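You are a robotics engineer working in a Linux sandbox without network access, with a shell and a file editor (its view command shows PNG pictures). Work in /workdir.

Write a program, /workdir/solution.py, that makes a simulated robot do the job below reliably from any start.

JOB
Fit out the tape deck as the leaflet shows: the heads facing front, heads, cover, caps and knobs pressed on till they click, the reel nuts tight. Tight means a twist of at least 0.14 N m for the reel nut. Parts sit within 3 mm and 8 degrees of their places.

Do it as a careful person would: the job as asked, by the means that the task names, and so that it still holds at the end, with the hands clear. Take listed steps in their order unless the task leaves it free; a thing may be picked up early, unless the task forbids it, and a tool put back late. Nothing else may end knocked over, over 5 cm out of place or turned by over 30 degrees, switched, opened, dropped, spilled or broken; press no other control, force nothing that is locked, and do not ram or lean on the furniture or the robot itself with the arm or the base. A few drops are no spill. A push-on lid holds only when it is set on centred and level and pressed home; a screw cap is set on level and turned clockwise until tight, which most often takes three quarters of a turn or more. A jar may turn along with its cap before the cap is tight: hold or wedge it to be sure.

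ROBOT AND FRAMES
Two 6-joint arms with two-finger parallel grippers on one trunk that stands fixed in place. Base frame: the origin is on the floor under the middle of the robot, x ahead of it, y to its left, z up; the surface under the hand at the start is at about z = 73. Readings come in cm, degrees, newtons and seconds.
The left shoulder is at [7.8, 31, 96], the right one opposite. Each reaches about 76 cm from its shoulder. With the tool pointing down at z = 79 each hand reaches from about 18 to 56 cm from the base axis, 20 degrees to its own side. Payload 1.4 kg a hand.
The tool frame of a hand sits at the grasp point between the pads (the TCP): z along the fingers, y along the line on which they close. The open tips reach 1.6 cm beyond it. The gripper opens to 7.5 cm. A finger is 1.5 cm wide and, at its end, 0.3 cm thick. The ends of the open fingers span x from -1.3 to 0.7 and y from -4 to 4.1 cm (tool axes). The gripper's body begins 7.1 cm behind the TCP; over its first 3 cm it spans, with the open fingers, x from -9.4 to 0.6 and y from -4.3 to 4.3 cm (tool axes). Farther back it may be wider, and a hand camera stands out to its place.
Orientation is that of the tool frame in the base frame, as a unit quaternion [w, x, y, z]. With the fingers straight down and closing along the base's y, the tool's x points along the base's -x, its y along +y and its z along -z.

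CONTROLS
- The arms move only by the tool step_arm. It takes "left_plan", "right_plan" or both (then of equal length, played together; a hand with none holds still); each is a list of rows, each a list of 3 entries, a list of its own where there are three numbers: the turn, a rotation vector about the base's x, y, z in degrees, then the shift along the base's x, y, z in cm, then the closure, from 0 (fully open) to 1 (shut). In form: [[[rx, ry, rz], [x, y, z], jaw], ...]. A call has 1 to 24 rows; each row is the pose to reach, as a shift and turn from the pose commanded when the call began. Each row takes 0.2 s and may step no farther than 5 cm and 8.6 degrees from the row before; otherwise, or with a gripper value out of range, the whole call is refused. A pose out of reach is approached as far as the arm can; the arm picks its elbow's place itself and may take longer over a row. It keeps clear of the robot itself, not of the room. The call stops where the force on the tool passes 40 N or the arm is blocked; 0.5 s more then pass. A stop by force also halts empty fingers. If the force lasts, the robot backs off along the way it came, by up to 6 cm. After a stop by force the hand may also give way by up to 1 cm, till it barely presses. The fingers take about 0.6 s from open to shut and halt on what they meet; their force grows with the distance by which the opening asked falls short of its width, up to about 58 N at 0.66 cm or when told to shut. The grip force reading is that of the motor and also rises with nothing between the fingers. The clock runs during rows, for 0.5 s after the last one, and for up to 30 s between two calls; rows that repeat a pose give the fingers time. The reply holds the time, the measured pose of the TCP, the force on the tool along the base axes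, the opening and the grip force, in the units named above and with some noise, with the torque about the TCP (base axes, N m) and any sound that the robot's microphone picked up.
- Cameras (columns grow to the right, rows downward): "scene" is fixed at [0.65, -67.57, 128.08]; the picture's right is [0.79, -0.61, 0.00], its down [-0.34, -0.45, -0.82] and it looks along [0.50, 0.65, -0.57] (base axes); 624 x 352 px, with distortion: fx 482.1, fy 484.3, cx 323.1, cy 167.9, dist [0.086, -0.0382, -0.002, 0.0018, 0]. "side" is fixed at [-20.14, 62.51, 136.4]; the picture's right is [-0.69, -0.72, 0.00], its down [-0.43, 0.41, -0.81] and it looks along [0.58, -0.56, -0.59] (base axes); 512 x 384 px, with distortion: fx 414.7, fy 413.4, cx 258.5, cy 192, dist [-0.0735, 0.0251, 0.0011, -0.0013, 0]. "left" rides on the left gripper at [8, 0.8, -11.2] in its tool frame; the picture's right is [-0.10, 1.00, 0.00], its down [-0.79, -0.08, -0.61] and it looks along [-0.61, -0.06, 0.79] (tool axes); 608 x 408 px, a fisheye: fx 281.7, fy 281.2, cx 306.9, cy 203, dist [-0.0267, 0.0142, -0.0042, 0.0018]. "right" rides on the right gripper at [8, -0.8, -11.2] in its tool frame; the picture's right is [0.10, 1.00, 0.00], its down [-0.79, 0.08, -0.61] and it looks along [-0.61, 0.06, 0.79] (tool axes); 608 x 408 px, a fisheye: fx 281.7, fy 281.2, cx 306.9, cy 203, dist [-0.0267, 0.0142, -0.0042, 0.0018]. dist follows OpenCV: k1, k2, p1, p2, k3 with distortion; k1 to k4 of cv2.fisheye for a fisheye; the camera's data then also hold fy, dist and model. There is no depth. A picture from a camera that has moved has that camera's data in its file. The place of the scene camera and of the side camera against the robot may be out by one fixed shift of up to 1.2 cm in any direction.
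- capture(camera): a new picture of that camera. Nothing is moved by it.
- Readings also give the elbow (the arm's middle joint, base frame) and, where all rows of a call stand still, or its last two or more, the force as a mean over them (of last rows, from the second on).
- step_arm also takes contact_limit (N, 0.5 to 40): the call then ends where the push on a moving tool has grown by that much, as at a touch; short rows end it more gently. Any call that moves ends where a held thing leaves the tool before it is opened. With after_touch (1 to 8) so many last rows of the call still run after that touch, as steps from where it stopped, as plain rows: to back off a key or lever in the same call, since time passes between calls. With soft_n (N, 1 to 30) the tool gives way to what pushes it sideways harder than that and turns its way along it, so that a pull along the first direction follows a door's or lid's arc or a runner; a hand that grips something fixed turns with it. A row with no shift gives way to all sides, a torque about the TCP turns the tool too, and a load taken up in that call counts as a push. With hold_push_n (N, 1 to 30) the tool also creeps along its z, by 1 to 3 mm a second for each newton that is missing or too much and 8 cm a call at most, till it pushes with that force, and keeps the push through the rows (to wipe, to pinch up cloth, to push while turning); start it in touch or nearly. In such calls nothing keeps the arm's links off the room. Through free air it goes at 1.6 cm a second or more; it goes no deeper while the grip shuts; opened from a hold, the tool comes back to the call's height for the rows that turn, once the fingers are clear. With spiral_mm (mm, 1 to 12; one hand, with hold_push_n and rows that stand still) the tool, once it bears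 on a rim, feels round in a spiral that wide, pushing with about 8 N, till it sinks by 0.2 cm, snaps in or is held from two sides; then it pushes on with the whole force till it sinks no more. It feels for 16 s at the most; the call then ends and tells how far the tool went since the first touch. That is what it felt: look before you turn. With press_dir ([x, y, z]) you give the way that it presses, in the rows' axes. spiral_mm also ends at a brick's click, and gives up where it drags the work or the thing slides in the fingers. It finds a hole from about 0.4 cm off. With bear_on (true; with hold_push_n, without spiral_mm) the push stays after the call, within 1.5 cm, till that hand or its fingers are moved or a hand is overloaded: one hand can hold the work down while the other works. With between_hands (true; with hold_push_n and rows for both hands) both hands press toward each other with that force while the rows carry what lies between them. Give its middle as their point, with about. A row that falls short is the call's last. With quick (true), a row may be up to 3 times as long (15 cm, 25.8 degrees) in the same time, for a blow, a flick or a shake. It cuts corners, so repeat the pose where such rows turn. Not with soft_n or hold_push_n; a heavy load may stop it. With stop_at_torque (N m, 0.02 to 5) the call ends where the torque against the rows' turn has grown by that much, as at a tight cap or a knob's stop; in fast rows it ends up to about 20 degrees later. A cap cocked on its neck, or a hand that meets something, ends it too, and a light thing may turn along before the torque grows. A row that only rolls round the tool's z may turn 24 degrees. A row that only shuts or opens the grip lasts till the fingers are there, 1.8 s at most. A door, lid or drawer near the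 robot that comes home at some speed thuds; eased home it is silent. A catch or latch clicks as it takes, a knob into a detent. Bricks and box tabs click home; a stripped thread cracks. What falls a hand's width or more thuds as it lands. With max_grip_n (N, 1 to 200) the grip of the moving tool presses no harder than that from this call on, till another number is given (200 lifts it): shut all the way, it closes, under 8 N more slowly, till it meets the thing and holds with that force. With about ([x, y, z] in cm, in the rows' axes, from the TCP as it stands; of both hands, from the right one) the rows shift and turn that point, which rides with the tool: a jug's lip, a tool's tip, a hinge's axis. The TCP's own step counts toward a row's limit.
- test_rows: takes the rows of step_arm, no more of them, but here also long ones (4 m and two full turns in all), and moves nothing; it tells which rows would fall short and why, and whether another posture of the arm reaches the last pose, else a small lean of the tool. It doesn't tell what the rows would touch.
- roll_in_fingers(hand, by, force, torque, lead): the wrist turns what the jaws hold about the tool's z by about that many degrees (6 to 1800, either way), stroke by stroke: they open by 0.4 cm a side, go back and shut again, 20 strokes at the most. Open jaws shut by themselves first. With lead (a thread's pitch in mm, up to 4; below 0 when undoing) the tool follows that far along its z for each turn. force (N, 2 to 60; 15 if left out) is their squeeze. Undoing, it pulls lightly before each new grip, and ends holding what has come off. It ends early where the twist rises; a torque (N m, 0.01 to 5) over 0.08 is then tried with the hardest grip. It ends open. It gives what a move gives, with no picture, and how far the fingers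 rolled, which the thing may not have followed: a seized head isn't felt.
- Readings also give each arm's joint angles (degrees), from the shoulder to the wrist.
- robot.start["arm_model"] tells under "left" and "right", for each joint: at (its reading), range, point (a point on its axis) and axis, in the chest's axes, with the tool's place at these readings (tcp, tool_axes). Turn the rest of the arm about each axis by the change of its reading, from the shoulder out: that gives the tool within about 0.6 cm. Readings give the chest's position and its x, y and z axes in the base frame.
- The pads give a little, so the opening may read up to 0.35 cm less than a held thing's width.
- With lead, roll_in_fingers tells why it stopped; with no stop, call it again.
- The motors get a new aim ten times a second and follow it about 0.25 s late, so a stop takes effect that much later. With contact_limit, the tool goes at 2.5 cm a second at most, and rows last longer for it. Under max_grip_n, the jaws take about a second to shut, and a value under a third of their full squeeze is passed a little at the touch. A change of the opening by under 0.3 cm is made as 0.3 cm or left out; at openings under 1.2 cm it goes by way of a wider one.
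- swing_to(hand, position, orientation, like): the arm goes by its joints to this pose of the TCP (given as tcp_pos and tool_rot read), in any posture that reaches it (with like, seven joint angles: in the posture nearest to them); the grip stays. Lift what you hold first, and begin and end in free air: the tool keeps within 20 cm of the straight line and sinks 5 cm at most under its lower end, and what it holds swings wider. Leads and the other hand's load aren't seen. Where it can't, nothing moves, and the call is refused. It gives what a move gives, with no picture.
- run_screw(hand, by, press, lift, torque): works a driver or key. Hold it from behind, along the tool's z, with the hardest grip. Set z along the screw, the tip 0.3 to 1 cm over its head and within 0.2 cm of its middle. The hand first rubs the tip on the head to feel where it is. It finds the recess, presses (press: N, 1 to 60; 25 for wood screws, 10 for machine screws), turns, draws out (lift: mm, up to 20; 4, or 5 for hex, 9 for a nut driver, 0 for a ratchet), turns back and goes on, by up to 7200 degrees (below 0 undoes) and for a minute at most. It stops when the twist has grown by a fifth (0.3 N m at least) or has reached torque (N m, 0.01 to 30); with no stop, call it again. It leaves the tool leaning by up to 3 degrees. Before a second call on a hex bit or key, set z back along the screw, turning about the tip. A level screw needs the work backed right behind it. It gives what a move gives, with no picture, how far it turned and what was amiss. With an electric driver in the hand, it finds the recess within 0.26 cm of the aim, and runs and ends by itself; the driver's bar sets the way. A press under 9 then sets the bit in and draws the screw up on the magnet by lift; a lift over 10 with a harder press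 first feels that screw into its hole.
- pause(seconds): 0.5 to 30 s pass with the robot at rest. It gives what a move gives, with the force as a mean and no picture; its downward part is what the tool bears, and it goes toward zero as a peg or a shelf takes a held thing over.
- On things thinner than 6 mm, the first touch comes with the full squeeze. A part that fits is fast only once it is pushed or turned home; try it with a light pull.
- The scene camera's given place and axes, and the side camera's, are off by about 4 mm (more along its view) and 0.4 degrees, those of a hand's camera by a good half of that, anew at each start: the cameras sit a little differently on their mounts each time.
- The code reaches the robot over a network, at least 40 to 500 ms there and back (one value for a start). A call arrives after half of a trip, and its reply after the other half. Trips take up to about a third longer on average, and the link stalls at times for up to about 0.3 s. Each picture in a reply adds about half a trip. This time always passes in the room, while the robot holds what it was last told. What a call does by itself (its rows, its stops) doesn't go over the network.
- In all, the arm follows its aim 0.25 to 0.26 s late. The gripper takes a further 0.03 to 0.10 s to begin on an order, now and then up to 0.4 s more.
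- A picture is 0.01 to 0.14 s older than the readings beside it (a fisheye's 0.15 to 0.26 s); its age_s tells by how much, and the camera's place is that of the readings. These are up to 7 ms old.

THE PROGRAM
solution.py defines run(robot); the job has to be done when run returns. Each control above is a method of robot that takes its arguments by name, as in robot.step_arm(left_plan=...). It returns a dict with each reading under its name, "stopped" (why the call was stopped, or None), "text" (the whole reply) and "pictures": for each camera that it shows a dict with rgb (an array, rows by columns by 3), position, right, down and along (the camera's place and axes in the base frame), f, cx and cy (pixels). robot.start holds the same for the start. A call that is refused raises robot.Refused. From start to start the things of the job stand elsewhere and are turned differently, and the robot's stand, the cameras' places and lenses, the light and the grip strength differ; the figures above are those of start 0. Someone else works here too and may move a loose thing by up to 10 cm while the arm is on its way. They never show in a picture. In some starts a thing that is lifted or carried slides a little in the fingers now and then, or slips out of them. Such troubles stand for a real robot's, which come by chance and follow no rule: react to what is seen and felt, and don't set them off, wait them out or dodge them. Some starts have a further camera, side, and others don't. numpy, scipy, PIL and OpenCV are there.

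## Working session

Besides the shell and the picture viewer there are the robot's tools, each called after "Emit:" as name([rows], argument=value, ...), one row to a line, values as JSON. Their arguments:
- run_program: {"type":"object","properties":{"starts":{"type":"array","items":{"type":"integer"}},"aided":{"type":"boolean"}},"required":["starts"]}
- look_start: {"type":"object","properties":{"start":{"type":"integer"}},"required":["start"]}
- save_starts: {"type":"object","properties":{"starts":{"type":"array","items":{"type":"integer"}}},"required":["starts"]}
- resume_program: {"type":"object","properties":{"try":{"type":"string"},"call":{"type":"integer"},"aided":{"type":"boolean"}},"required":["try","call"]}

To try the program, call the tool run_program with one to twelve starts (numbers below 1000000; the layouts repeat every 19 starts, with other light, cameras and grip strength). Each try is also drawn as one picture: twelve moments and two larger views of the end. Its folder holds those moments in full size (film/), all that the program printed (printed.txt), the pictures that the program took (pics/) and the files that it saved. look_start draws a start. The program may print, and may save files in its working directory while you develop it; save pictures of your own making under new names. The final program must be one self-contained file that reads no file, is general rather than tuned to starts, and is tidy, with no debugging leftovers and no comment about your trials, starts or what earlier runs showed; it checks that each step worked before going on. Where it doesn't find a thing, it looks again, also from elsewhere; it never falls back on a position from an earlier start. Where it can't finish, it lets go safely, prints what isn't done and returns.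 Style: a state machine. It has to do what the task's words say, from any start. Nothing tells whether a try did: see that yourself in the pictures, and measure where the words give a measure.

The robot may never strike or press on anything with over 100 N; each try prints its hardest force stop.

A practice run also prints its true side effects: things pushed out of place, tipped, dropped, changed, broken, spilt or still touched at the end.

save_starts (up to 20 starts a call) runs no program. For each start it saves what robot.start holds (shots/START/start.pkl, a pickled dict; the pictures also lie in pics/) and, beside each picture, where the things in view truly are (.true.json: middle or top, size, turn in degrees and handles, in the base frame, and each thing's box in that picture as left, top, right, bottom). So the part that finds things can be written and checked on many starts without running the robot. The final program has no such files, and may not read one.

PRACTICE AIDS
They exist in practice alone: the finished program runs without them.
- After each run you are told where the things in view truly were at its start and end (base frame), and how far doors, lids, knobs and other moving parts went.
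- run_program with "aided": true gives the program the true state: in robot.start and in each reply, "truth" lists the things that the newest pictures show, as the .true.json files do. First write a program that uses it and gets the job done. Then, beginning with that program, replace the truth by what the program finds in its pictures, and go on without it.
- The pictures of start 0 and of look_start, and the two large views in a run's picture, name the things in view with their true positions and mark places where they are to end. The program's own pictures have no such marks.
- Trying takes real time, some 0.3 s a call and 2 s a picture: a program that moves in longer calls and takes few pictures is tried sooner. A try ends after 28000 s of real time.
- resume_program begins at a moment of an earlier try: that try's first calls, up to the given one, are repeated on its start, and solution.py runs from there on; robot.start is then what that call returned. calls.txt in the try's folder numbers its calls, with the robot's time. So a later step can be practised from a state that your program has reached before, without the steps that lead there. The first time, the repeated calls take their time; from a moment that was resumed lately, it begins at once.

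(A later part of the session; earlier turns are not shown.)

Emit:
run_program(starts=[2072,2074,2087,2075,2088,2076,2080,2077,2102,2081,2106,2085])

```text
start 2072: the program ran to its end; ended at 1200 s after 655 calls; force stops 0; side effects: none; picture: runs/024_start2072/film.png
truly, at the start (base frame, cm): tape deck middle [49.4, 7.7, 78.7], turned -90.0 degrees; reel table middle [59.6, 34.5, 74.7], turned 7.0 degrees; full tape reel middle [57.4, 43.2, 77.7], turned -90.0 degrees; reel table middle [44.7, -23.7, 74.7], turned 119.0 degrees; empty tape reel middle [57.4, -27.8, 77.7], turned -90.0 degrees; guide roller middle [31.7, 46.0, 73.8], turned 113.0 degrees; guide roller middle [37.2, -37.8, 73.8], turned 51.0 degrees; pinch roller middle [45.6, -15.4, 74.7], turned 78.0 degrees; capstan sleeve middle [34.6, -15.0, 75.0], turned 58.0 degrees; reel nut middle [51.9, 30.5, 74.7], turned -90.0 degrees; reel nut middle [51.9, -15.1, 74.7], turned -90.0 degrees; roller cap middle [43.6, 35.1, 74.7], turned -89.0 degrees; roller cap middle [38.7, -14.5, 74.7], turned -90.0 degrees; roller cap middle [38.7, -20.3, 74.7], turned -90.0 degrees; control knob middle [43.1, 39.9, 74.7], turned 141.0 degrees; control knob middle [44.9, 47.3, 74.7], turned -90.0 degrees
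truly, at the end (base frame, cm): tape deck middle [49.4, 7.7, 78.7], turned -90.0 degrees; reel table middle [54.4, 16.2, 80.0], turned 53.0 degrees; full tape reel middle [54.4, 16.2, 81.4], turned -137.0 degrees; reel table middle [54.3, -0.8, 80.0], turned 85.0 degrees; empty tape reel middle [54.4, -0.8, 81.4], turned -60.0 degrees; guide roller middle [44.8, 21.7, 80.1], turned 83.0 degrees; guide roller middle [44.8, -6.5, 80.1], turned 98.0 degrees; pinch roller middle [42.2, -1.7, 80.1], turned 63.0 degrees; capstan sleeve middle [44.8, -1.7, 80.4], turned 84.0 degrees; reel nut middle [54.4, 16.2, 82.9], turned -105.0 degrees; reel nut middle [54.4, -0.8, 82.9], turned -76.0 degrees; roller cap middle [44.9, 21.7, 81.7], turned -121.0 degrees; roller cap middle [42.2, -1.7, 81.7], turned -75.0 degrees; roller cap middle [44.9, -6.5, 81.7], turned -74.0 degrees; control knob middle [39.2, 12.7, 80.2], turned 111.0 degrees; control knob middle [39.2, 17.2, 80.2], turned -136.0 degrees
The tape deck is fitted out.

start 2074: the program ran to its end; ended at 2713 s after 1021 calls; force stops 0; side effects: none; picture: runs/024_start2074/film.png
truly, at the start (base frame, cm): tape deck middle [54.4, -7.3, 78.7], turned -90.0 degrees; reel table middle [64.4, 16.2, 74.7], turned -90.0 degrees; full tape reel middle [62.4, 28.2, 77.7], turned -90.0 degrees; reel table middle [64.4, -30.8, 74.7], turned -90.0 degrees; empty tape reel middle [62.4, -42.8, 77.7], turned -90.0 degrees; guide roller middle [48.2, 37.1, 73.8], turned 94.0 degrees; guide roller middle [38.0, -16.7, 74.3], turned -112.0 degrees; pinch roller middle [48.3, -40.0, 74.7], turned -30.0 degrees; capstan sleeve middle [52.8, -34.8, 75.0], turned 83.0 degrees; reel nut middle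 [56.9, 15.5, 74.7], turned -90.0 degrees; reel nut middle [56.9, -30.1, 74.7], turned -90.0 degrees; roller cap middle [49.9, 20.7, 74.7], turned -90.0 degrees; roller cap middle [43.7, -29.5, 74.7], turned -90.0 degrees; roller cap middle [43.7, -35.3, 74.7], turned -90.0 degrees; control knob middle [49.9, 26.5, 74.7], turned -90.0 degrees; control knob middle [49.9, 32.3, 74.7], turned -90.0 degrees
truly, at the end (base frame, cm): tape deck middle [54.4, -7.3, 78.7], turned -90.0 degrees; reel table middle [64.4, 16.2, 74.7], turned -90.0 degrees; full tape reel middle [62.4, 28.2, 77.7], turned -90.0 degrees; reel table middle [64.4, -30.8, 74.7], turned -90.0 degrees; empty tape reel middle [62.4, -42.8, 77.7], turned -90.0 degrees; guide roller middle [48.2, 37.1, 73.8], turned 94.0 degrees; guide roller middle [38.0, -16.7, 74.3], turned -111.0 degrees; pinch roller middle [50.4, -26.6, 74.7], turned -13.0 degrees; capstan sleeve middle [49.8, -16.8, 80.4], turned 98.0 degrees; reel nut middle [56.9, 15.5, 74.7], turned -90.0 degrees; reel nut middle [56.9, -30.1, 74.7], turned -90.0 degrees; roller cap middle [49.9, 20.7, 74.7], turned -90.0 degrees; roller cap middle [43.7, -29.5, 74.7], turned -90.0 degrees; roller cap middle [43.7, -35.3, 74.7], turned -90.0 degrees; control knob middle [49.9, 26.5, 74.7], turned -90.0 degrees; control knob middle [49.9, 32.3, 74.7], turned -90.0 degrees
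Setback: the erase head slipped out of the fingers.
Setback: the pinch roller slipped out of the fingers.
Not done: pinch roller, left guide roller, right guide roller, cap of the pinch roller, cap of the left guide roller, cap of the right guide roller, head cover, knob 1, knob 2, knob 3, left reel table, right reel table, full reel, empty reel, left reel nut, right reel nut. The last trouble: the pinch roller slipped out of the fingers.

start 2087: the program ran to its end; ended at 1192 s after 648 calls; force stops 0; side effects: none; picture: runs/024_start2087/film.png
truly, at the start (base frame, cm): tape deck middle [54.4, -2.3, 78.7], turned -90.0 degrees; reel table middle [64.4, 21.2, 74.7], turned -90.0 degrees; full tape reel middle [62.4, 33.2, 77.7], turned -90.0 degrees; reel table middle [66.7, -27.4, 74.7], turned -75.0 degrees; empty tape reel middle [62.4, -37.8, 77.7], turned -90.0 degrees; guide roller middle [36.6, 32.3, 73.8], turned 89.0 degrees; guide roller middle [39.1, -47.6, 73.8], turned -176.0 degrees; pinch roller middle [38.2, -32.9, 74.4], turned 47.0 degrees; capstan sleeve middle [49.3, -25.4, 75.0], turned -104.0 degrees; reel nut middle [56.9, 20.5, 74.7], turned -90.0 degrees; reel nut middle [56.9, -25.1, 74.7], turned -90.0 degrees; roller cap middle [51.7, 23.8, 74.7], turned 100.0 degrees; roller cap middle [43.7, -24.5, 74.7], turned -90.0 degrees; roller cap middle [44.2, -31.9, 74.7], turned -178.0 degrees; control knob middle [51.1, 31.0, 74.7], turned -170.0 degrees; control knob middle [49.9, 37.3, 74.7], turned -90.0 degrees
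truly, at the end (base frame, cm): tape deck middle [54.4, -2.3, 78.7], turned -90.0 degrees; reel table middle [59.4, 6.2, 80.0], turned -117.0 degrees; full tape reel middle [59.3, 6.3, 81.4], turned -147.0 degrees; reel table middle [59.4, -10.7, 80.0], turned -57.0 degrees; empty tape reel middle [59.3, -10.8, 81.4], turned -53.0 degrees; guide roller middle [49.9, 11.7, 80.1], turned 58.0 degrees; guide roller middle [49.9, -16.5, 80.1], turned -111.0 degrees; pinch roller middle [47.2, -11.7, 80.1], turned -180.0 degrees; capstan sleeve middle [49.8, -11.7, 80.4], turned -92.0 degrees; reel nut middle [59.4, 6.2, 82.9], turned -105.0 degrees; reel nut middle [59.4, -10.8, 82.9], turned -75.0 degrees; roller cap middle [49.9, 11.7, 81.7], turned 85.0 degrees; roller cap middle [47.2, -11.7, 81.7], turned -76.0 degrees; roller cap middle [49.9, -16.5, 81.7], turned -163.0 degrees; control knob middle [44.2, 2.7, 80.2], turned 175.0 degrees; control knob middle [44.2, 7.2, 80.2], turned -120.0 degrees
Setback: the cap has moved in the fingers.
The tape deck is fitted out.

start 2075: the program ran to its end; ended at 1318 s after 672 calls; force stops 0; side effects: none; picture: runs/024_start2075/film.png
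truly, at the start (base frame, cm): tape deck middle [54.4, 7.7, 78.7], turned -90.0 degrees; reel table middle [66.5, 33.9, 74.7], turned 166.0 degrees; full tape reel middle [62.4, 43.2, 77.7], turned -90.0 degrees; reel table middle [64.4, -15.8, 74.7], turned -90.0 degrees; empty tape reel middle [62.4, -27.8, 77.7], turned -90.0 degrees; guide roller middle [49.9, 29.9, 74.7], turned -90.0 degrees; guide roller middle [49.9, -14.5, 74.7], turned -90.0 degrees; pinch roller middle [38.1, -19.6, 74.4], turned 102.0 degrees; capstan sleeve middle [54.0, -23.6, 75.0], turned -140.0 degrees; reel nut middle [55.4, 31.1, 74.7], turned 66.0 degrees; reel nut middle [56.9, -15.1, 74.7], turned -90.0 degrees; roller cap middle [48.7, 37.0, 74.7], turned -49.0 degrees; roller cap middle [43.7, -14.5, 74.7], turned -90.0 degrees; roller cap middle [45.3, -21.6, 74.7], turned 142.0 degrees; control knob middle [49.9, 41.5, 74.7], turned -90.0 degrees; control knob middle [49.9, 47.3, 74.7], turned -90.0 degrees
truly, at the end (base frame, cm): tape deck middle [54.4, 7.7, 78.7], turned -90.0 degrees; reel table middle [59.4, 16.1, 80.0], turned 139.0 degrees; full tape reel middle [59.4, 16.2, 81.4], turned -129.0 degrees; reel table middle [59.4, -0.8, 80.0], turned -62.0 degrees; empty tape reel middle [59.4, -0.9, 81.4], turned -54.0 degrees; guide roller middle [49.9, 21.7, 80.1], turned -105.0 degrees; guide roller middle [49.9, -6.5, 80.1], turned -73.0 degrees; pinch roller middle [47.2, -1.7, 80.1], turned -121.0 degrees; capstan sleeve middle [49.8, -1.7, 80.4], turned -80.0 degrees; reel nut middle [59.4, 16.2, 82.9], turned 52.0 degrees; reel nut middle [59.4, -0.8, 82.9], turned -84.0 degrees; roller cap middle [49.9, 21.7, 81.7], turned -79.0 degrees; roller cap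 middle [47.2, -1.7, 81.7], turned -76.0 degrees; roller cap middle [49.9, -6.5, 81.7], turned 157.0 degrees; control knob middle [44.2, 12.7, 80.2], turned -120.0 degrees; control knob middle [44.2, 17.2, 80.2], turned -119.0 degrees
The tape deck is fitted out.

start 2088: the program ran to its end; ended at 1429 s after 781 calls; force stops 3, the hardest at 43 N; side effects: none; picture: runs/024_start2088/film.png
truly, at the start (base frame, cm): tape deck middle [59.4, 2.7, 78.7], turned -90.0 degrees; reel table middle [70.2, 28.6, 74.7], turned 179.0 degrees; full tape reel middle [67.4, 38.2, 77.7], turned -90.0 degrees; reel table middle [69.4, -20.8, 74.7], turned -90.0 degrees; empty tape reel middle [67.4, -32.8, 77.7], turned -90.0 degrees; guide roller middle [43.0, 43.0, 74.3], turned -156.0 degrees; guide roller middle [41.6, -27.8, 73.8], turned 172.0 degrees; pinch roller middle [49.3, -31.1, 74.7], turned 58.0 degrees; capstan sleeve middle [44.6, -21.1, 75.0], turned -30.0 degrees; reel nut middle [61.9, 25.5, 74.7], turned -90.0 degrees; reel nut middle [60.0, -22.0, 74.7], turned 61.0 degrees; roller cap middle [54.9, 30.7, 74.7], turned -90.0 degrees; roller cap middle [48.7, -19.5, 74.7], turned -90.0 degrees; roller cap middle [48.7, -25.3, 74.7], turned -90.0 degrees; control knob middle [54.9, 36.5, 74.7], turned -90.0 degrees; control knob middle [54.9, 42.3, 74.7], turned -90.0 degrees
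truly, at the end (base frame, cm): tape deck middle [59.5, 2.7, 78.7], turned -90.0 degrees; reel table middle [64.5, 11.1, 80.0], turned 166.0 degrees; full tape reel middle [64.5, 11.2, 81.4], turned -144.0 degrees; reel table middle [64.5, -5.7, 80.0], turned -51.0 degrees; empty tape reel middle [64.4, -5.8, 81.4], turned -34.0 degrees; guide roller middle [55.0, 16.7, 80.1], turned -69.0 degrees; guide roller middle [55.0, -11.5, 80.1], turned -140.0 degrees; pinch roller middle [52.3, -6.7, 80.1], turned 73.0 degrees; capstan sleeve middle [54.9, -6.7, 80.4], turned -60.0 degrees; reel nut middle [64.5, 11.2, 82.9], turned -106.0 degrees; reel nut middle [64.5, -5.8, 82.9], turned 60.0 degrees; roller cap middle [55.0, 16.7, 81.7], turned -105.0 degrees; roller cap middle [52.3, -6.7, 81.7], turned -75.0 degrees; roller cap middle [55.0, -11.5, 81.7], turned -75.0 degrees; control knob middle [49.3, 7.7, 80.2], turned -120.0 degrees; control knob middle [49.3, 16.7, 80.2], turned -120.0 degrees
The tape deck is fitted out.

start 2076: the program ran to its end; ended at 1049 s after 606 calls; force stops 0; side effects: none; picture: runs/024_start2076/film.png
truly, at the start (base frame, cm): tape deck middle [54.4, -2.3, 78.7], turned -90.0 degrees; reel table middle [64.4, 21.2, 74.7], turned -90.0 degrees; full tape reel middle [62.4, 33.2, 77.7], turned -90.0 degrees; reel table middle [64.7, -28.2, 74.7], turned 72.0 degrees; empty tape reel middle [62.4, -37.8, 77.7], turned -90.0 degrees; guide roller middle [37.2, 14.0, 73.8], turned 27.0 degrees; guide roller middle [37.7, -23.7, 73.8], turned -13.0 degrees; pinch roller middle [38.1, -37.0, 74.4], turned -103.0 degrees; capstan sleeve middle [55.5, -34.1, 75.0], turned -51.0 degrees; reel nut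 middle [56.9, 20.5, 74.7], turned -90.0 degrees; reel nut middle [56.9, -25.1, 74.7], turned -90.0 degrees; roller cap middle [49.9, 25.7, 74.7], turned -90.0 degrees; roller cap middle [42.1, -23.5, 74.7], turned -33.0 degrees; roller cap middle [43.7, -30.3, 74.7], turned -90.0 degrees; control knob middle [49.9, 31.5, 74.7], turned -90.0 degrees; control knob middle [49.9, 37.3, 74.7], turned -90.0 degrees
truly, at the end (base frame, cm): tape deck middle [54.4, -2.3, 78.7], turned -90.0 degrees; reel table middle [59.4, 6.2, 80.0], turned -133.0 degrees; full tape reel middle [59.4, 6.3, 81.4], turned -148.0 degrees; reel table middle [59.4, -10.7, 80.0], turned 107.0 degrees; empty tape reel middle [59.4, -10.8, 81.4], turned -49.0 degrees; guide roller middle [49.8, 11.7, 80.1], turned 9.0 degrees; guide roller middle [49.9, -16.4, 80.1], turned 1.0 degrees; pinch roller middle [47.2, -11.7, 80.1], turned 30.0 degrees; capstan sleeve middle [49.8, -11.7, 80.4], turned -21.0 degrees; reel nut middle [59.4, 6.2, 82.9], turned 153.0 degrees; reel nut middle [59.4, -10.8, 82.9], turned -73.0 degrees; roller cap middle [49.9, 11.7, 81.7], turned -105.0 degrees; roller cap middle [47.2, -11.7, 81.7], turned -18.0 degrees; roller cap middle [49.9, -16.5, 81.7], turned -75.0 degrees; control knob middle [44.2, 2.7, 80.2], turned -105.0 degrees; control knob middle [44.2, 7.2, 80.2], turned -135.0 degrees
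Setback: the reel nut slipped out of the fingers.
The tape deck is fitted out.

start 2080: the program ran to its end; ended at 1357 s after 752 calls; force stops 0; side effects: none; picture: runs/024_start2080/film.png
truly, at the start (base frame, cm): tape deck middle [54.4, -7.3, 78.7], turned -90.0 degrees; reel table middle [64.4, 16.2, 74.7], turned -90.0 degrees; full tape reel middle [62.4, 28.2, 77.7], turned -90.0 degrees; reel table middle [64.5, -32.0, 74.7], turned -62.0 degrees; empty tape reel middle [62.4, -42.8, 77.7], turned -90.0 degrees; guide roller middle [37.8, 27.5, 74.2], turned 115.0 degrees; guide roller middle [37.6, -4.3, 73.8], turned -149.0 degrees; pinch roller middle [54.4, -35.5, 74.7], turned -125.0 degrees; capstan sleeve middle [39.6, -40.8, 75.0], turned 16.0 degrees; reel nut middle [56.9, 15.5, 74.7], turned -90.0 degrees; reel nut middle [56.9, -30.1, 74.7], turned -90.0 degrees; roller cap middle [48.5, 20.2, 74.7], turned 35.0 degrees; roller cap middle [43.7, -29.5, 74.7], turned -90.0 degrees; roller cap middle [43.7, -35.3, 74.7], turned -90.0 degrees; control knob middle [49.9, 26.5, 74.7], turned -90.0 degrees; control knob middle [49.9, 32.3, 74.7], turned -90.0 degrees
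truly, at the end (base frame, cm): tape deck middle [54.4, -7.3, 78.7], turned -90.0 degrees; reel table middle [59.4, 1.2, 80.0], turned -122.0 degrees; full tape reel middle [59.4, 1.3, 81.4], turned -152.0 degrees; reel table middle [59.4, -15.7, 80.0], turned -33.0 degrees; empty tape reel middle [59.4, -15.8, 81.4], turned -47.0 degrees; guide roller middle [49.9, 6.7, 80.1], turned -22.0 degrees; guide roller middle [49.9, -21.5, 80.1], turned -143.0 degrees; pinch roller middle [47.2, -16.7, 80.1], turned -93.0 degrees; capstan sleeve middle [49.8, -16.7, 80.4], turned 37.0 degrees; reel nut middle [59.4, 1.2, 82.9], turned -96.0 degrees; reel nut middle [59.4, -15.8, 82.9], turned -75.0 degrees; roller cap middle [49.9, 6.7, 81.7], turned 24.0 degrees; roller cap middle [47.2, -16.7, 81.7], turned -75.0 degrees; roller cap middle [49.9, -21.5, 81.7], turned -60.0 degrees; control knob middle [44.2, -2.3, 80.2], turned -136.0 degrees; control knob middle [44.2, 2.2, 80.2], turned -120.0 degrees
Setback: the record head has moved in the fingers.
The tape deck is fitted out.

start 2077: the program ran to its end; ended at 1195 s after 608 calls; force stops 0; side effects: none; picture: runs/024_start2077/film.png
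truly, at the start (base frame, cm): tape deck middle [44.4, 7.7, 78.7], turned -90.0 degrees; reel table middle [54.4, 31.2, 74.7], turned -90.0 degrees; full tape reel middle [52.4, 43.2, 77.7], turned -90.0 degrees; reel table middle [54.6, -18.6, 74.7], turned -118.0 degrees; empty tape reel middle [52.4, -27.8, 77.7], turned -90.0 degrees; guide roller middle [46.6, 35.6, 74.7], turned 134.0 degrees; guide roller middle [26.8, -20.5, 73.8], turned 49.0 degrees; pinch roller middle [42.2, -16.4, 74.7], turned 165.0 degrees; capstan sleeve middle [33.5, -27.2, 75.0], turned 160.0 degrees; reel nut middle [46.9, 30.5, 74.7], turned -90.0 degrees; reel nut middle [46.9, -15.1, 74.7], turned -90.0 degrees; roller cap middle [41.8, 35.3, 74.7], turned -86.0 degrees; roller cap middle [33.7, -14.5, 74.7], turned -90.0 degrees; roller cap middle [35.0, -20.3, 74.7], turned -159.0 degrees; control knob middle [41.5, 40.4, 74.7], turned -161.0 degrees; control knob middle [41.4, 48.9, 74.7], turned -34.0 degrees
truly, at the end (base frame, cm): tape deck middle [44.4, 7.7, 78.7], turned -90.0 degrees; reel table middle [49.4, 16.2, 80.0], turned 176.0 degrees; full tape reel middle [49.4, 16.2, 81.4], turned -136.0 degrees; reel table middle [49.4, -0.8, 80.0], turned -163.0 degrees; empty tape reel middle [49.4, -0.9, 81.4], turned -61.0 degrees; guide roller middle [39.9, 21.7, 80.1], turned -152.0 degrees; guide roller middle [39.9, -6.5, 80.1], turned 49.0 degrees; pinch roller middle [37.2, -1.7, 80.1], turned 161.0 degrees; capstan sleeve middle [39.8, -1.7, 80.4], turned -155.0 degrees; reel nut middle [49.4, 16.2, 82.9], turned -104.0 degrees; reel nut middle [49.4, -0.8, 82.9], turned -83.0 degrees; roller cap middle [39.9, 21.7, 81.7], turned -117.0 degrees; roller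 cap middle [37.2, -1.7, 81.7], turned -45.0 degrees; roller cap middle [39.9, -6.5, 81.7], turned -142.0 degrees; control knob middle [34.2, 12.7, 80.2], turned 170.0 degrees; control knob middle [34.2, 21.7, 80.2], turned -29.0 degrees
Setback: the cap has moved in the fingers.
Setback: the cap has moved in the fingers.
The tape deck is fitted out.

start 2102: the program ran to its end; ended at 1230 s after 670 calls; force stops 11, the hardest at 55 N; side effects: none; picture: runs/024_start2102/film.png
truly, at the start (base frame, cm): tape deck middle [38.8, 0.5, 78.7], turned 177.0 degrees; reel table middle [51.2, 22.1, 74.7], turned 112.0 degrees; full tape reel middle [47.4, 38.2, 77.7], turned -90.0 degrees; reel table middle [50.8, -23.9, 74.7], turned -74.0 degrees; empty tape reel middle [47.4, -32.8, 77.7], turned -90.0 degrees; guide roller middle [27.7, 48.6, 73.8], turned 92.0 degrees; guide roller middle [39.7, -43.1, 73.8], turned -99.0 degrees; pinch roller middle [36.6, -24.7, 74.7], turned 102.0 degrees; capstan sleeve middle [26.5, -33.9, 75.0], turned -85.0 degrees; reel nut middle [41.9, 25.5, 74.7], turned -90.0 degrees; reel nut middle [41.9, -20.1, 74.7], turned -90.0 degrees; roller cap middle [34.9, 30.7, 74.7], turned -90.0 degrees; roller cap middle [28.7, -19.5, 74.7], turned -90.0 degrees; roller cap middle [27.6, -26.6, 74.7], turned 151.0 degrees; control knob middle [34.9, 36.5, 74.7], turned -90.0 degrees; control knob middle [33.8, 43.7, 74.7], turned 54.0 degrees
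truly, at the end (base frame, cm): tape deck middle [39.0, 0.9, 78.7], turned 176.0 degrees; reel table middle [30.2, -3.5, 80.0], turned 75.0 degrees; full tape reel middle [47.9, 46.7, 74.4], turned -109.0 degrees; reel table middle [47.2, -4.6, 80.0], turned -123.0 degrees; empty tape reel middle [47.5, -32.4, 77.7], turned -90.0 degrees; guide roller middle [25.1, 6.3, 80.1], turned -70.0 degrees; guide roller middle [53.2, 4.6, 80.1], turned -135.0 degrees; pinch roller middle [30.0, 8.7, 80.1], turned 148.0 degrees; capstan sleeve middle [29.9, 6.1, 80.4], turned -133.0 degrees; reel nut middle [34.5, 43.1, 74.7], turned -59.0 degrees; reel nut middle [42.0, -19.7, 74.7], turned -90.0 degrees; roller cap middle [30.0, 8.7, 81.7], turned -153.0 degrees; roller cap middle [53.2, 4.6, 81.7], turned -65.0 degrees; roller cap middle [25.1, 6.3, 81.7], turned -167.0 degrees; control knob middle [53.6, 10.2, 80.2], turned 162.0 degrees; control knob middle [49.1, 10.5, 80.2], turned -8.0 degrees
Setback: the fingers did not get hold of the reel.
Setback: the fingers did not get hold of the reel.
Setback: the fingers did not get hold of the reel.
Setback: no way was found to take the reel.
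Setback: the fingers did not get hold of the reel.
Setback: the fingers did not get hold of the reel.
Setback: no way was found to take the reel.
Setback: the fingers did not get hold of the reel.
Setback: the fingers did not get hold of the reel.
Setback: no way was found to take the reel.
Not done: full reel, empty reel, left reel nut, right reel nut. The last trouble: no way was found to take the reel.

start 2081: the program ran to its end; ended at 1073 s after 602 calls; force stops 0; side effects: none; picture: runs/024_start2081/film.png
truly, at the start (base frame, cm): tape deck middle [47.4, -1.8, 78.7], turned -90.0 degrees; reel table middle [57.6, 21.6, 74.7], turned -90.0 degrees; full tape reel middle [55.7, 33.7, 77.7], turned -90.0 degrees; reel table middle [59.7, -28.6, 74.7], turned -168.0 degrees; empty tape reel middle [55.1, -37.3, 77.7], turned -90.0 degrees; guide roller middle [47.0, 33.9, 74.7], turned 9.0 degrees; guide roller middle [45.4, -48.3, 73.8], turned -134.0 degrees; pinch roller middle [37.5, -37.1, 74.7], turned -22.0 degrees; capstan sleeve middle [45.9, -28.4, 75.0], turned 81.0 degrees; reel nut middle [50.1, 21.0, 74.7], turned -90.0 degrees; reel nut middle [49.6, -25.9, 74.7], turned -178.0 degrees; roller cap middle [43.1, 26.3, 74.7], turned -90.0 degrees; roller cap middle [36.5, -23.9, 74.7], turned -90.0 degrees; roller cap middle [37.5, -31.5, 74.7], turned -146.0 degrees; control knob middle [41.2, 33.7, 74.7], turned 98.0 degrees; control knob middle [41.5, 39.4, 74.7], turned 104.0 degrees
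truly, at the end (base frame, cm): tape deck middle [47.4, -1.8, 78.7], turned -90.0 degrees; reel table middle [52.5, 6.6, 80.0], turned -74.0 degrees; full tape reel middle [52.4, 6.7, 81.4], turned -146.0 degrees; reel table middle [52.3, -10.3, 80.0], turned 165.0 degrees; empty tape reel middle [52.3, -10.4, 81.4], turned -46.0 degrees; guide roller middle [43.0, 12.3, 80.1], turned -21.0 degrees; guide roller middle [42.8, -15.9, 80.1], turned -97.0 degrees; pinch roller middle [40.1, -11.1, 80.1], turned -53.0 degrees; capstan sleeve middle [42.7, -11.2, 80.4], turned 109.0 degrees; reel nut middle [52.4, 6.7, 82.9], turned -100.0 degrees; reel nut middle [52.3, -10.3, 82.9], turned -147.0 degrees; roller cap middle [43.0, 12.3, 81.7], turned -120.0 degrees; roller cap middle [40.1, -11.1, 81.7], turned -59.0 degrees; roller cap middle [42.8, -15.9, 81.7], turned -133.0 degrees; control knob middle [37.2, 3.3, 80.2], turned 85.0 degrees; control knob middle [37.3, 12.3, 80.2], turned 59.0 degrees
The tape deck is fitted out.

start 2106: the program ran to its end; ended at 1337 s after 772 calls; force stops 0; side effects: none; picture: runs/024_start2106/film.png
truly, at the start (base frame, cm): tape deck middle [54.4, -2.3, 78.7], turned -90.0 degrees; reel table middle [64.4, 21.2, 74.7], turned -90.0 degrees; full tape reel middle [62.4, 33.2, 77.7], turned -90.0 degrees; reel table middle [66.7, -27.4, 74.7], turned -75.0 degrees; empty tape reel middle [62.4, -37.8, 77.7], turned -90.0 degrees; guide roller middle [36.6, 32.3, 73.8], turned 89.0 degrees; guide roller middle [39.1, -47.6, 73.8], turned -176.0 degrees; pinch roller middle [38.2, -32.9, 74.4], turned 47.0 degrees; capstan sleeve middle [49.3, -25.4, 75.0], turned -104.0 degrees; reel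 nut middle [56.9, 20.5, 74.7], turned -90.0 degrees; reel nut middle [56.9, -25.1, 74.7], turned -90.0 degrees; roller cap middle [51.7, 23.8, 74.7], turned 100.0 degrees; roller cap middle [43.7, -24.5, 74.7], turned -90.0 degrees; roller cap middle [44.2, -31.9, 74.7], turned -178.0 degrees; control knob middle [51.1, 31.0, 74.7], turned -170.0 degrees; control knob middle [49.9, 37.3, 74.7], turned -90.0 degrees
truly, at the end (base frame, cm): tape deck middle [54.4, -2.3, 78.7], turned -90.0 degrees; reel table middle [59.4, 6.2, 80.0], turned -119.0 degrees; full tape reel middle [59.4, 6.3, 81.4], turned -146.0 degrees; reel table middle [59.4, -10.7, 80.0], turned -58.0 degrees; empty tape reel middle [59.4, -10.8, 81.4], turned -55.0 degrees; guide roller middle [49.9, 11.7, 80.1], turned 59.0 degrees; guide roller middle [49.9, -16.5, 80.1], turned -112.0 degrees; pinch roller middle [47.2, -11.7, 80.1], turned 179.0 degrees; capstan sleeve middle [49.8, -11.7, 80.4], turned -91.0 degrees; reel nut middle [59.4, 6.2, 82.9], turned -105.0 degrees; reel nut middle [59.4, -10.8, 82.9], turned -72.0 degrees; roller cap middle [49.9, 11.7, 81.7], turned 85.0 degrees; roller cap middle [47.2, -11.7, 81.7], turned -75.0 degrees; roller cap middle [49.9, -16.5, 81.7], turned -163.0 degrees; control knob middle [44.2, 2.7, 80.2], turned 176.0 degrees; control knob middle [44.2, 7.2, 80.2], turned -120.0 degrees
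Setback: the knob has moved in the fingers.
The tape deck is fitted out.

start 2085: the program ran to its end; ended at 1118 s after 626 calls; force stops 0; side effects: none; picture: runs/024_start2085/film.png
truly, at the start (base frame, cm): tape deck middle [44.4, 7.7, 78.7], turned -90.0 degrees; reel table middle [54.4, 31.2, 74.7], turned -90.0 degrees; full tape reel middle [52.4, 43.2, 77.7], turned -90.0 degrees; reel table middle [54.4, -15.8, 74.7], turned -90.0 degrees; empty tape reel middle [52.4, -27.8, 77.7], turned -90.0 degrees; guide roller middle [27.0, 49.5, 73.8], turned 92.0 degrees; guide roller middle [26.5, -0.9, 73.8], turned 70.0 degrees; pinch roller middle [36.3, -18.6, 74.7], turned -156.0 degrees; capstan sleeve middle [45.3, -19.7, 75.0], turned 175.0 degrees; reel nut middle [46.9, 30.5, 74.7], turned -90.0 degrees; reel nut middle [46.9, -15.1, 74.7], turned -90.0 degrees; roller cap middle [39.1, 34.2, 74.7], turned 42.0 degrees; roller cap middle [33.7, -14.5, 74.7], turned -90.0 degrees; roller cap middle [31.7, -19.6, 74.7], turned 81.0 degrees; control knob middle [40.3, 39.8, 74.7], turned 84.0 degrees; control knob middle [39.9, 47.3, 74.7], turned -90.0 degrees
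truly, at the end (base frame, cm): tape deck middle [44.4, 7.7, 78.7], turned -90.0 degrees; reel table middle [49.4, 16.2, 80.0], turned 179.0 degrees; full tape reel middle [49.4, 16.3, 81.4], turned -140.0 degrees; reel table middle [49.4, -0.7, 80.0], turned -56.0 degrees; empty tape reel middle [49.4, -0.8, 81.4], turned -60.0 degrees; guide roller middle [39.9, 21.8, 80.1], turned 77.0 degrees; guide roller middle [39.9, -6.5, 80.1], turned 7.0 degrees; pinch roller middle [37.2, -1.7, 80.1], turned -156.0 degrees; capstan sleeve middle [39.8, -1.7, 80.4], turned -157.0 degrees; reel nut middle [49.4, 16.2, 82.9], turned -118.0 degrees; reel nut middle [49.4, -0.8, 82.9], turned -77.0 degrees; roller cap middle [39.9, 21.7, 81.7], turned 11.0 degrees; roller cap middle [37.2, -1.7, 81.7], turned -75.0 degrees; roller cap middle [39.9, -6.5, 81.7], turned 82.0 degrees; control knob middle [34.2, 12.7, 80.2], turned 53.0 degrees; control knob middle [34.2, 17.2, 80.2], turned -135.0 degrees
Setback: the fingers did not get hold of the cover.
The tape deck is fitted out.
```

```bash
cd /workdir && cp solution.py dev/solution_024.py && ls runs/024_start2074 runs/024_start2074/film && awk '{print $1,$2,$4}' runs/024_start2074/calls.txt | awk 'NR>1 && $2-p>12{printf "%s@%s(+%d) ",$1,$2,$2-p} {p=$2}' | cut -c1-1500; sed -n 100,104p runs/024_start2074/calls.txt | cut -c1-200
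```

```text
runs/024_start2074:
calls.txt
film
film.png
pics
printed.txt
solution.py

runs/024_start2074/film:
00_0s.png
01_49s.png
02_143s.png
03_257s.png
04_399s.png
05_625s.png
06_912s.png
07_1126s.png
08_1385s.png
09_1802s.png
10_2219s.png
11_2713s.png
31@70.4(+17) 47@126.8(+31) 
100 229.6 s step_arm
101 232.2 s step_arm
102 233.0 s capture
103 234.7 s step_arm
104 236.1 s step_arm
```

View /workdir/runs/024_start2102/film.png

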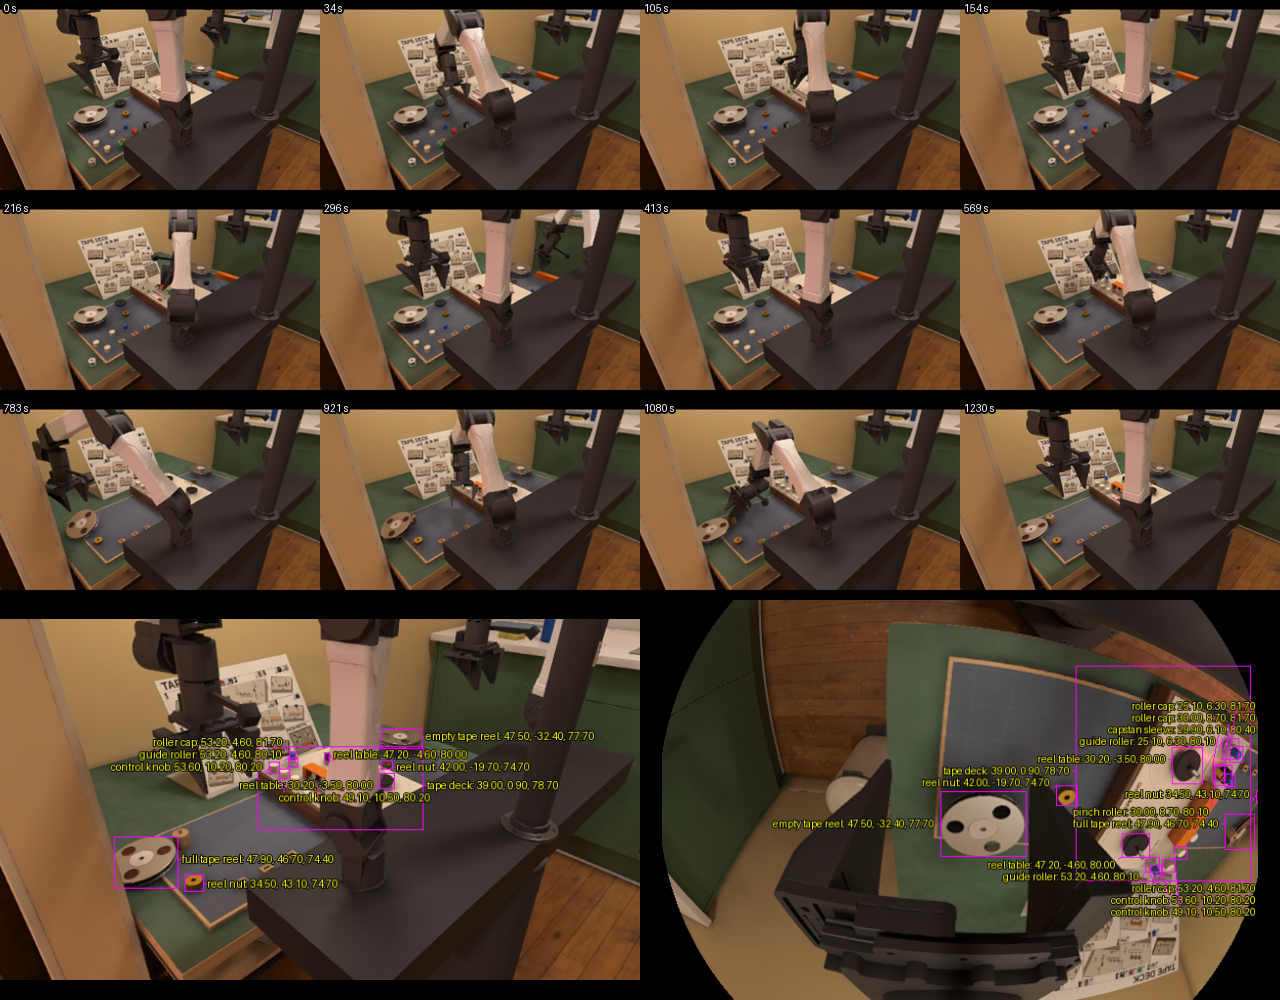

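```bash
cd /workdir; cmp solution.py dev/solution_024.py && echo same; ls runs | tail -15; cat runs/024_start2074/printed.txt; tail -60 runs/024_start2074/calls.txt
```

```text
same
blind18
blind2
blind3
blind4
blind5
blind6
blind7
blind8
blind9
fake0
fake0.out
fake1
fake1.out
fake7
fake7.out
Setback: the erase head slipped out of the fingers.
Setback: the pinch roller slipped out of the fingers.
Not done: pinch roller, left guide roller, right guide roller, cap of the pinch roller, cap of the left guide roller, cap of the right guide roller, head cover, knob 1, knob 2, knob 3, left reel table, right reel table, full reel, empty reel, left reel nut, right reel nut. The last trouble: the pinch roller slipped out of the fingers.
962 2548.8 s capture
963 2553.7 s step_arm
964 2554.4 s capture
965 2558.0 s step_arm
966 2560.8 s step_arm
967 2561.4 s capture
968 2567.8 s step_arm
969 2568.4 s capture
970 2573.3 s step_arm
971 2574.0 s capture
972 2577.5 s step_arm
973 2580.1 s step_arm
974 2580.9 s capture
975 2587.2 s step_arm
976 2587.9 s capture
977 2592.8 s step_arm
978 2593.4 s capture
979 2596.7 s step_arm
980 2599.3 s step_arm
981 2600.0 s capture
982 2606.1 s step_arm
983 2606.7 s capture
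984 2611.7 s step_arm
985 2612.4 s capture
986 2616.0 s step_arm
987 2618.7 s step_arm
988 2619.2 s capture
989 2625.4 s step_arm
990 2626.2 s capture
991 2631.0 s step_arm
992 2631.8 s capture
993 2635.2 s step_arm
994 2637.9 s step_arm
995 2638.7 s capture
996 2644.9 s step_arm
997 2645.6 s capture
998 2650.5 s step_arm
999 2651.2 s capture
1000 2654.5 s step_arm
1001 2657.1 s step_arm
1002 2657.8 s capture
1003 2664.1 s step_arm
1004 2664.7 s capture
1005 2669.6 s step_arm
1006 2670.3 s capture
1007 2673.8 s step_arm
1008 2676.4 s step_arm
1009 2677.1 s capture
1010 2683.5 s step_arm
1011 2684.1 s capture
1012 2689.0 s step_arm
1013 2689.6 s capture
1014 2693.0 s step_arm
1015 2695.6 s step_arm
1016 2696.2 s capture
1017 2702.5 s step_arm
1018 2703.1 s capture
1019 2708.0 s step_arm
1020 2708.6 s capture
1021 2712.5 s step_arm
```

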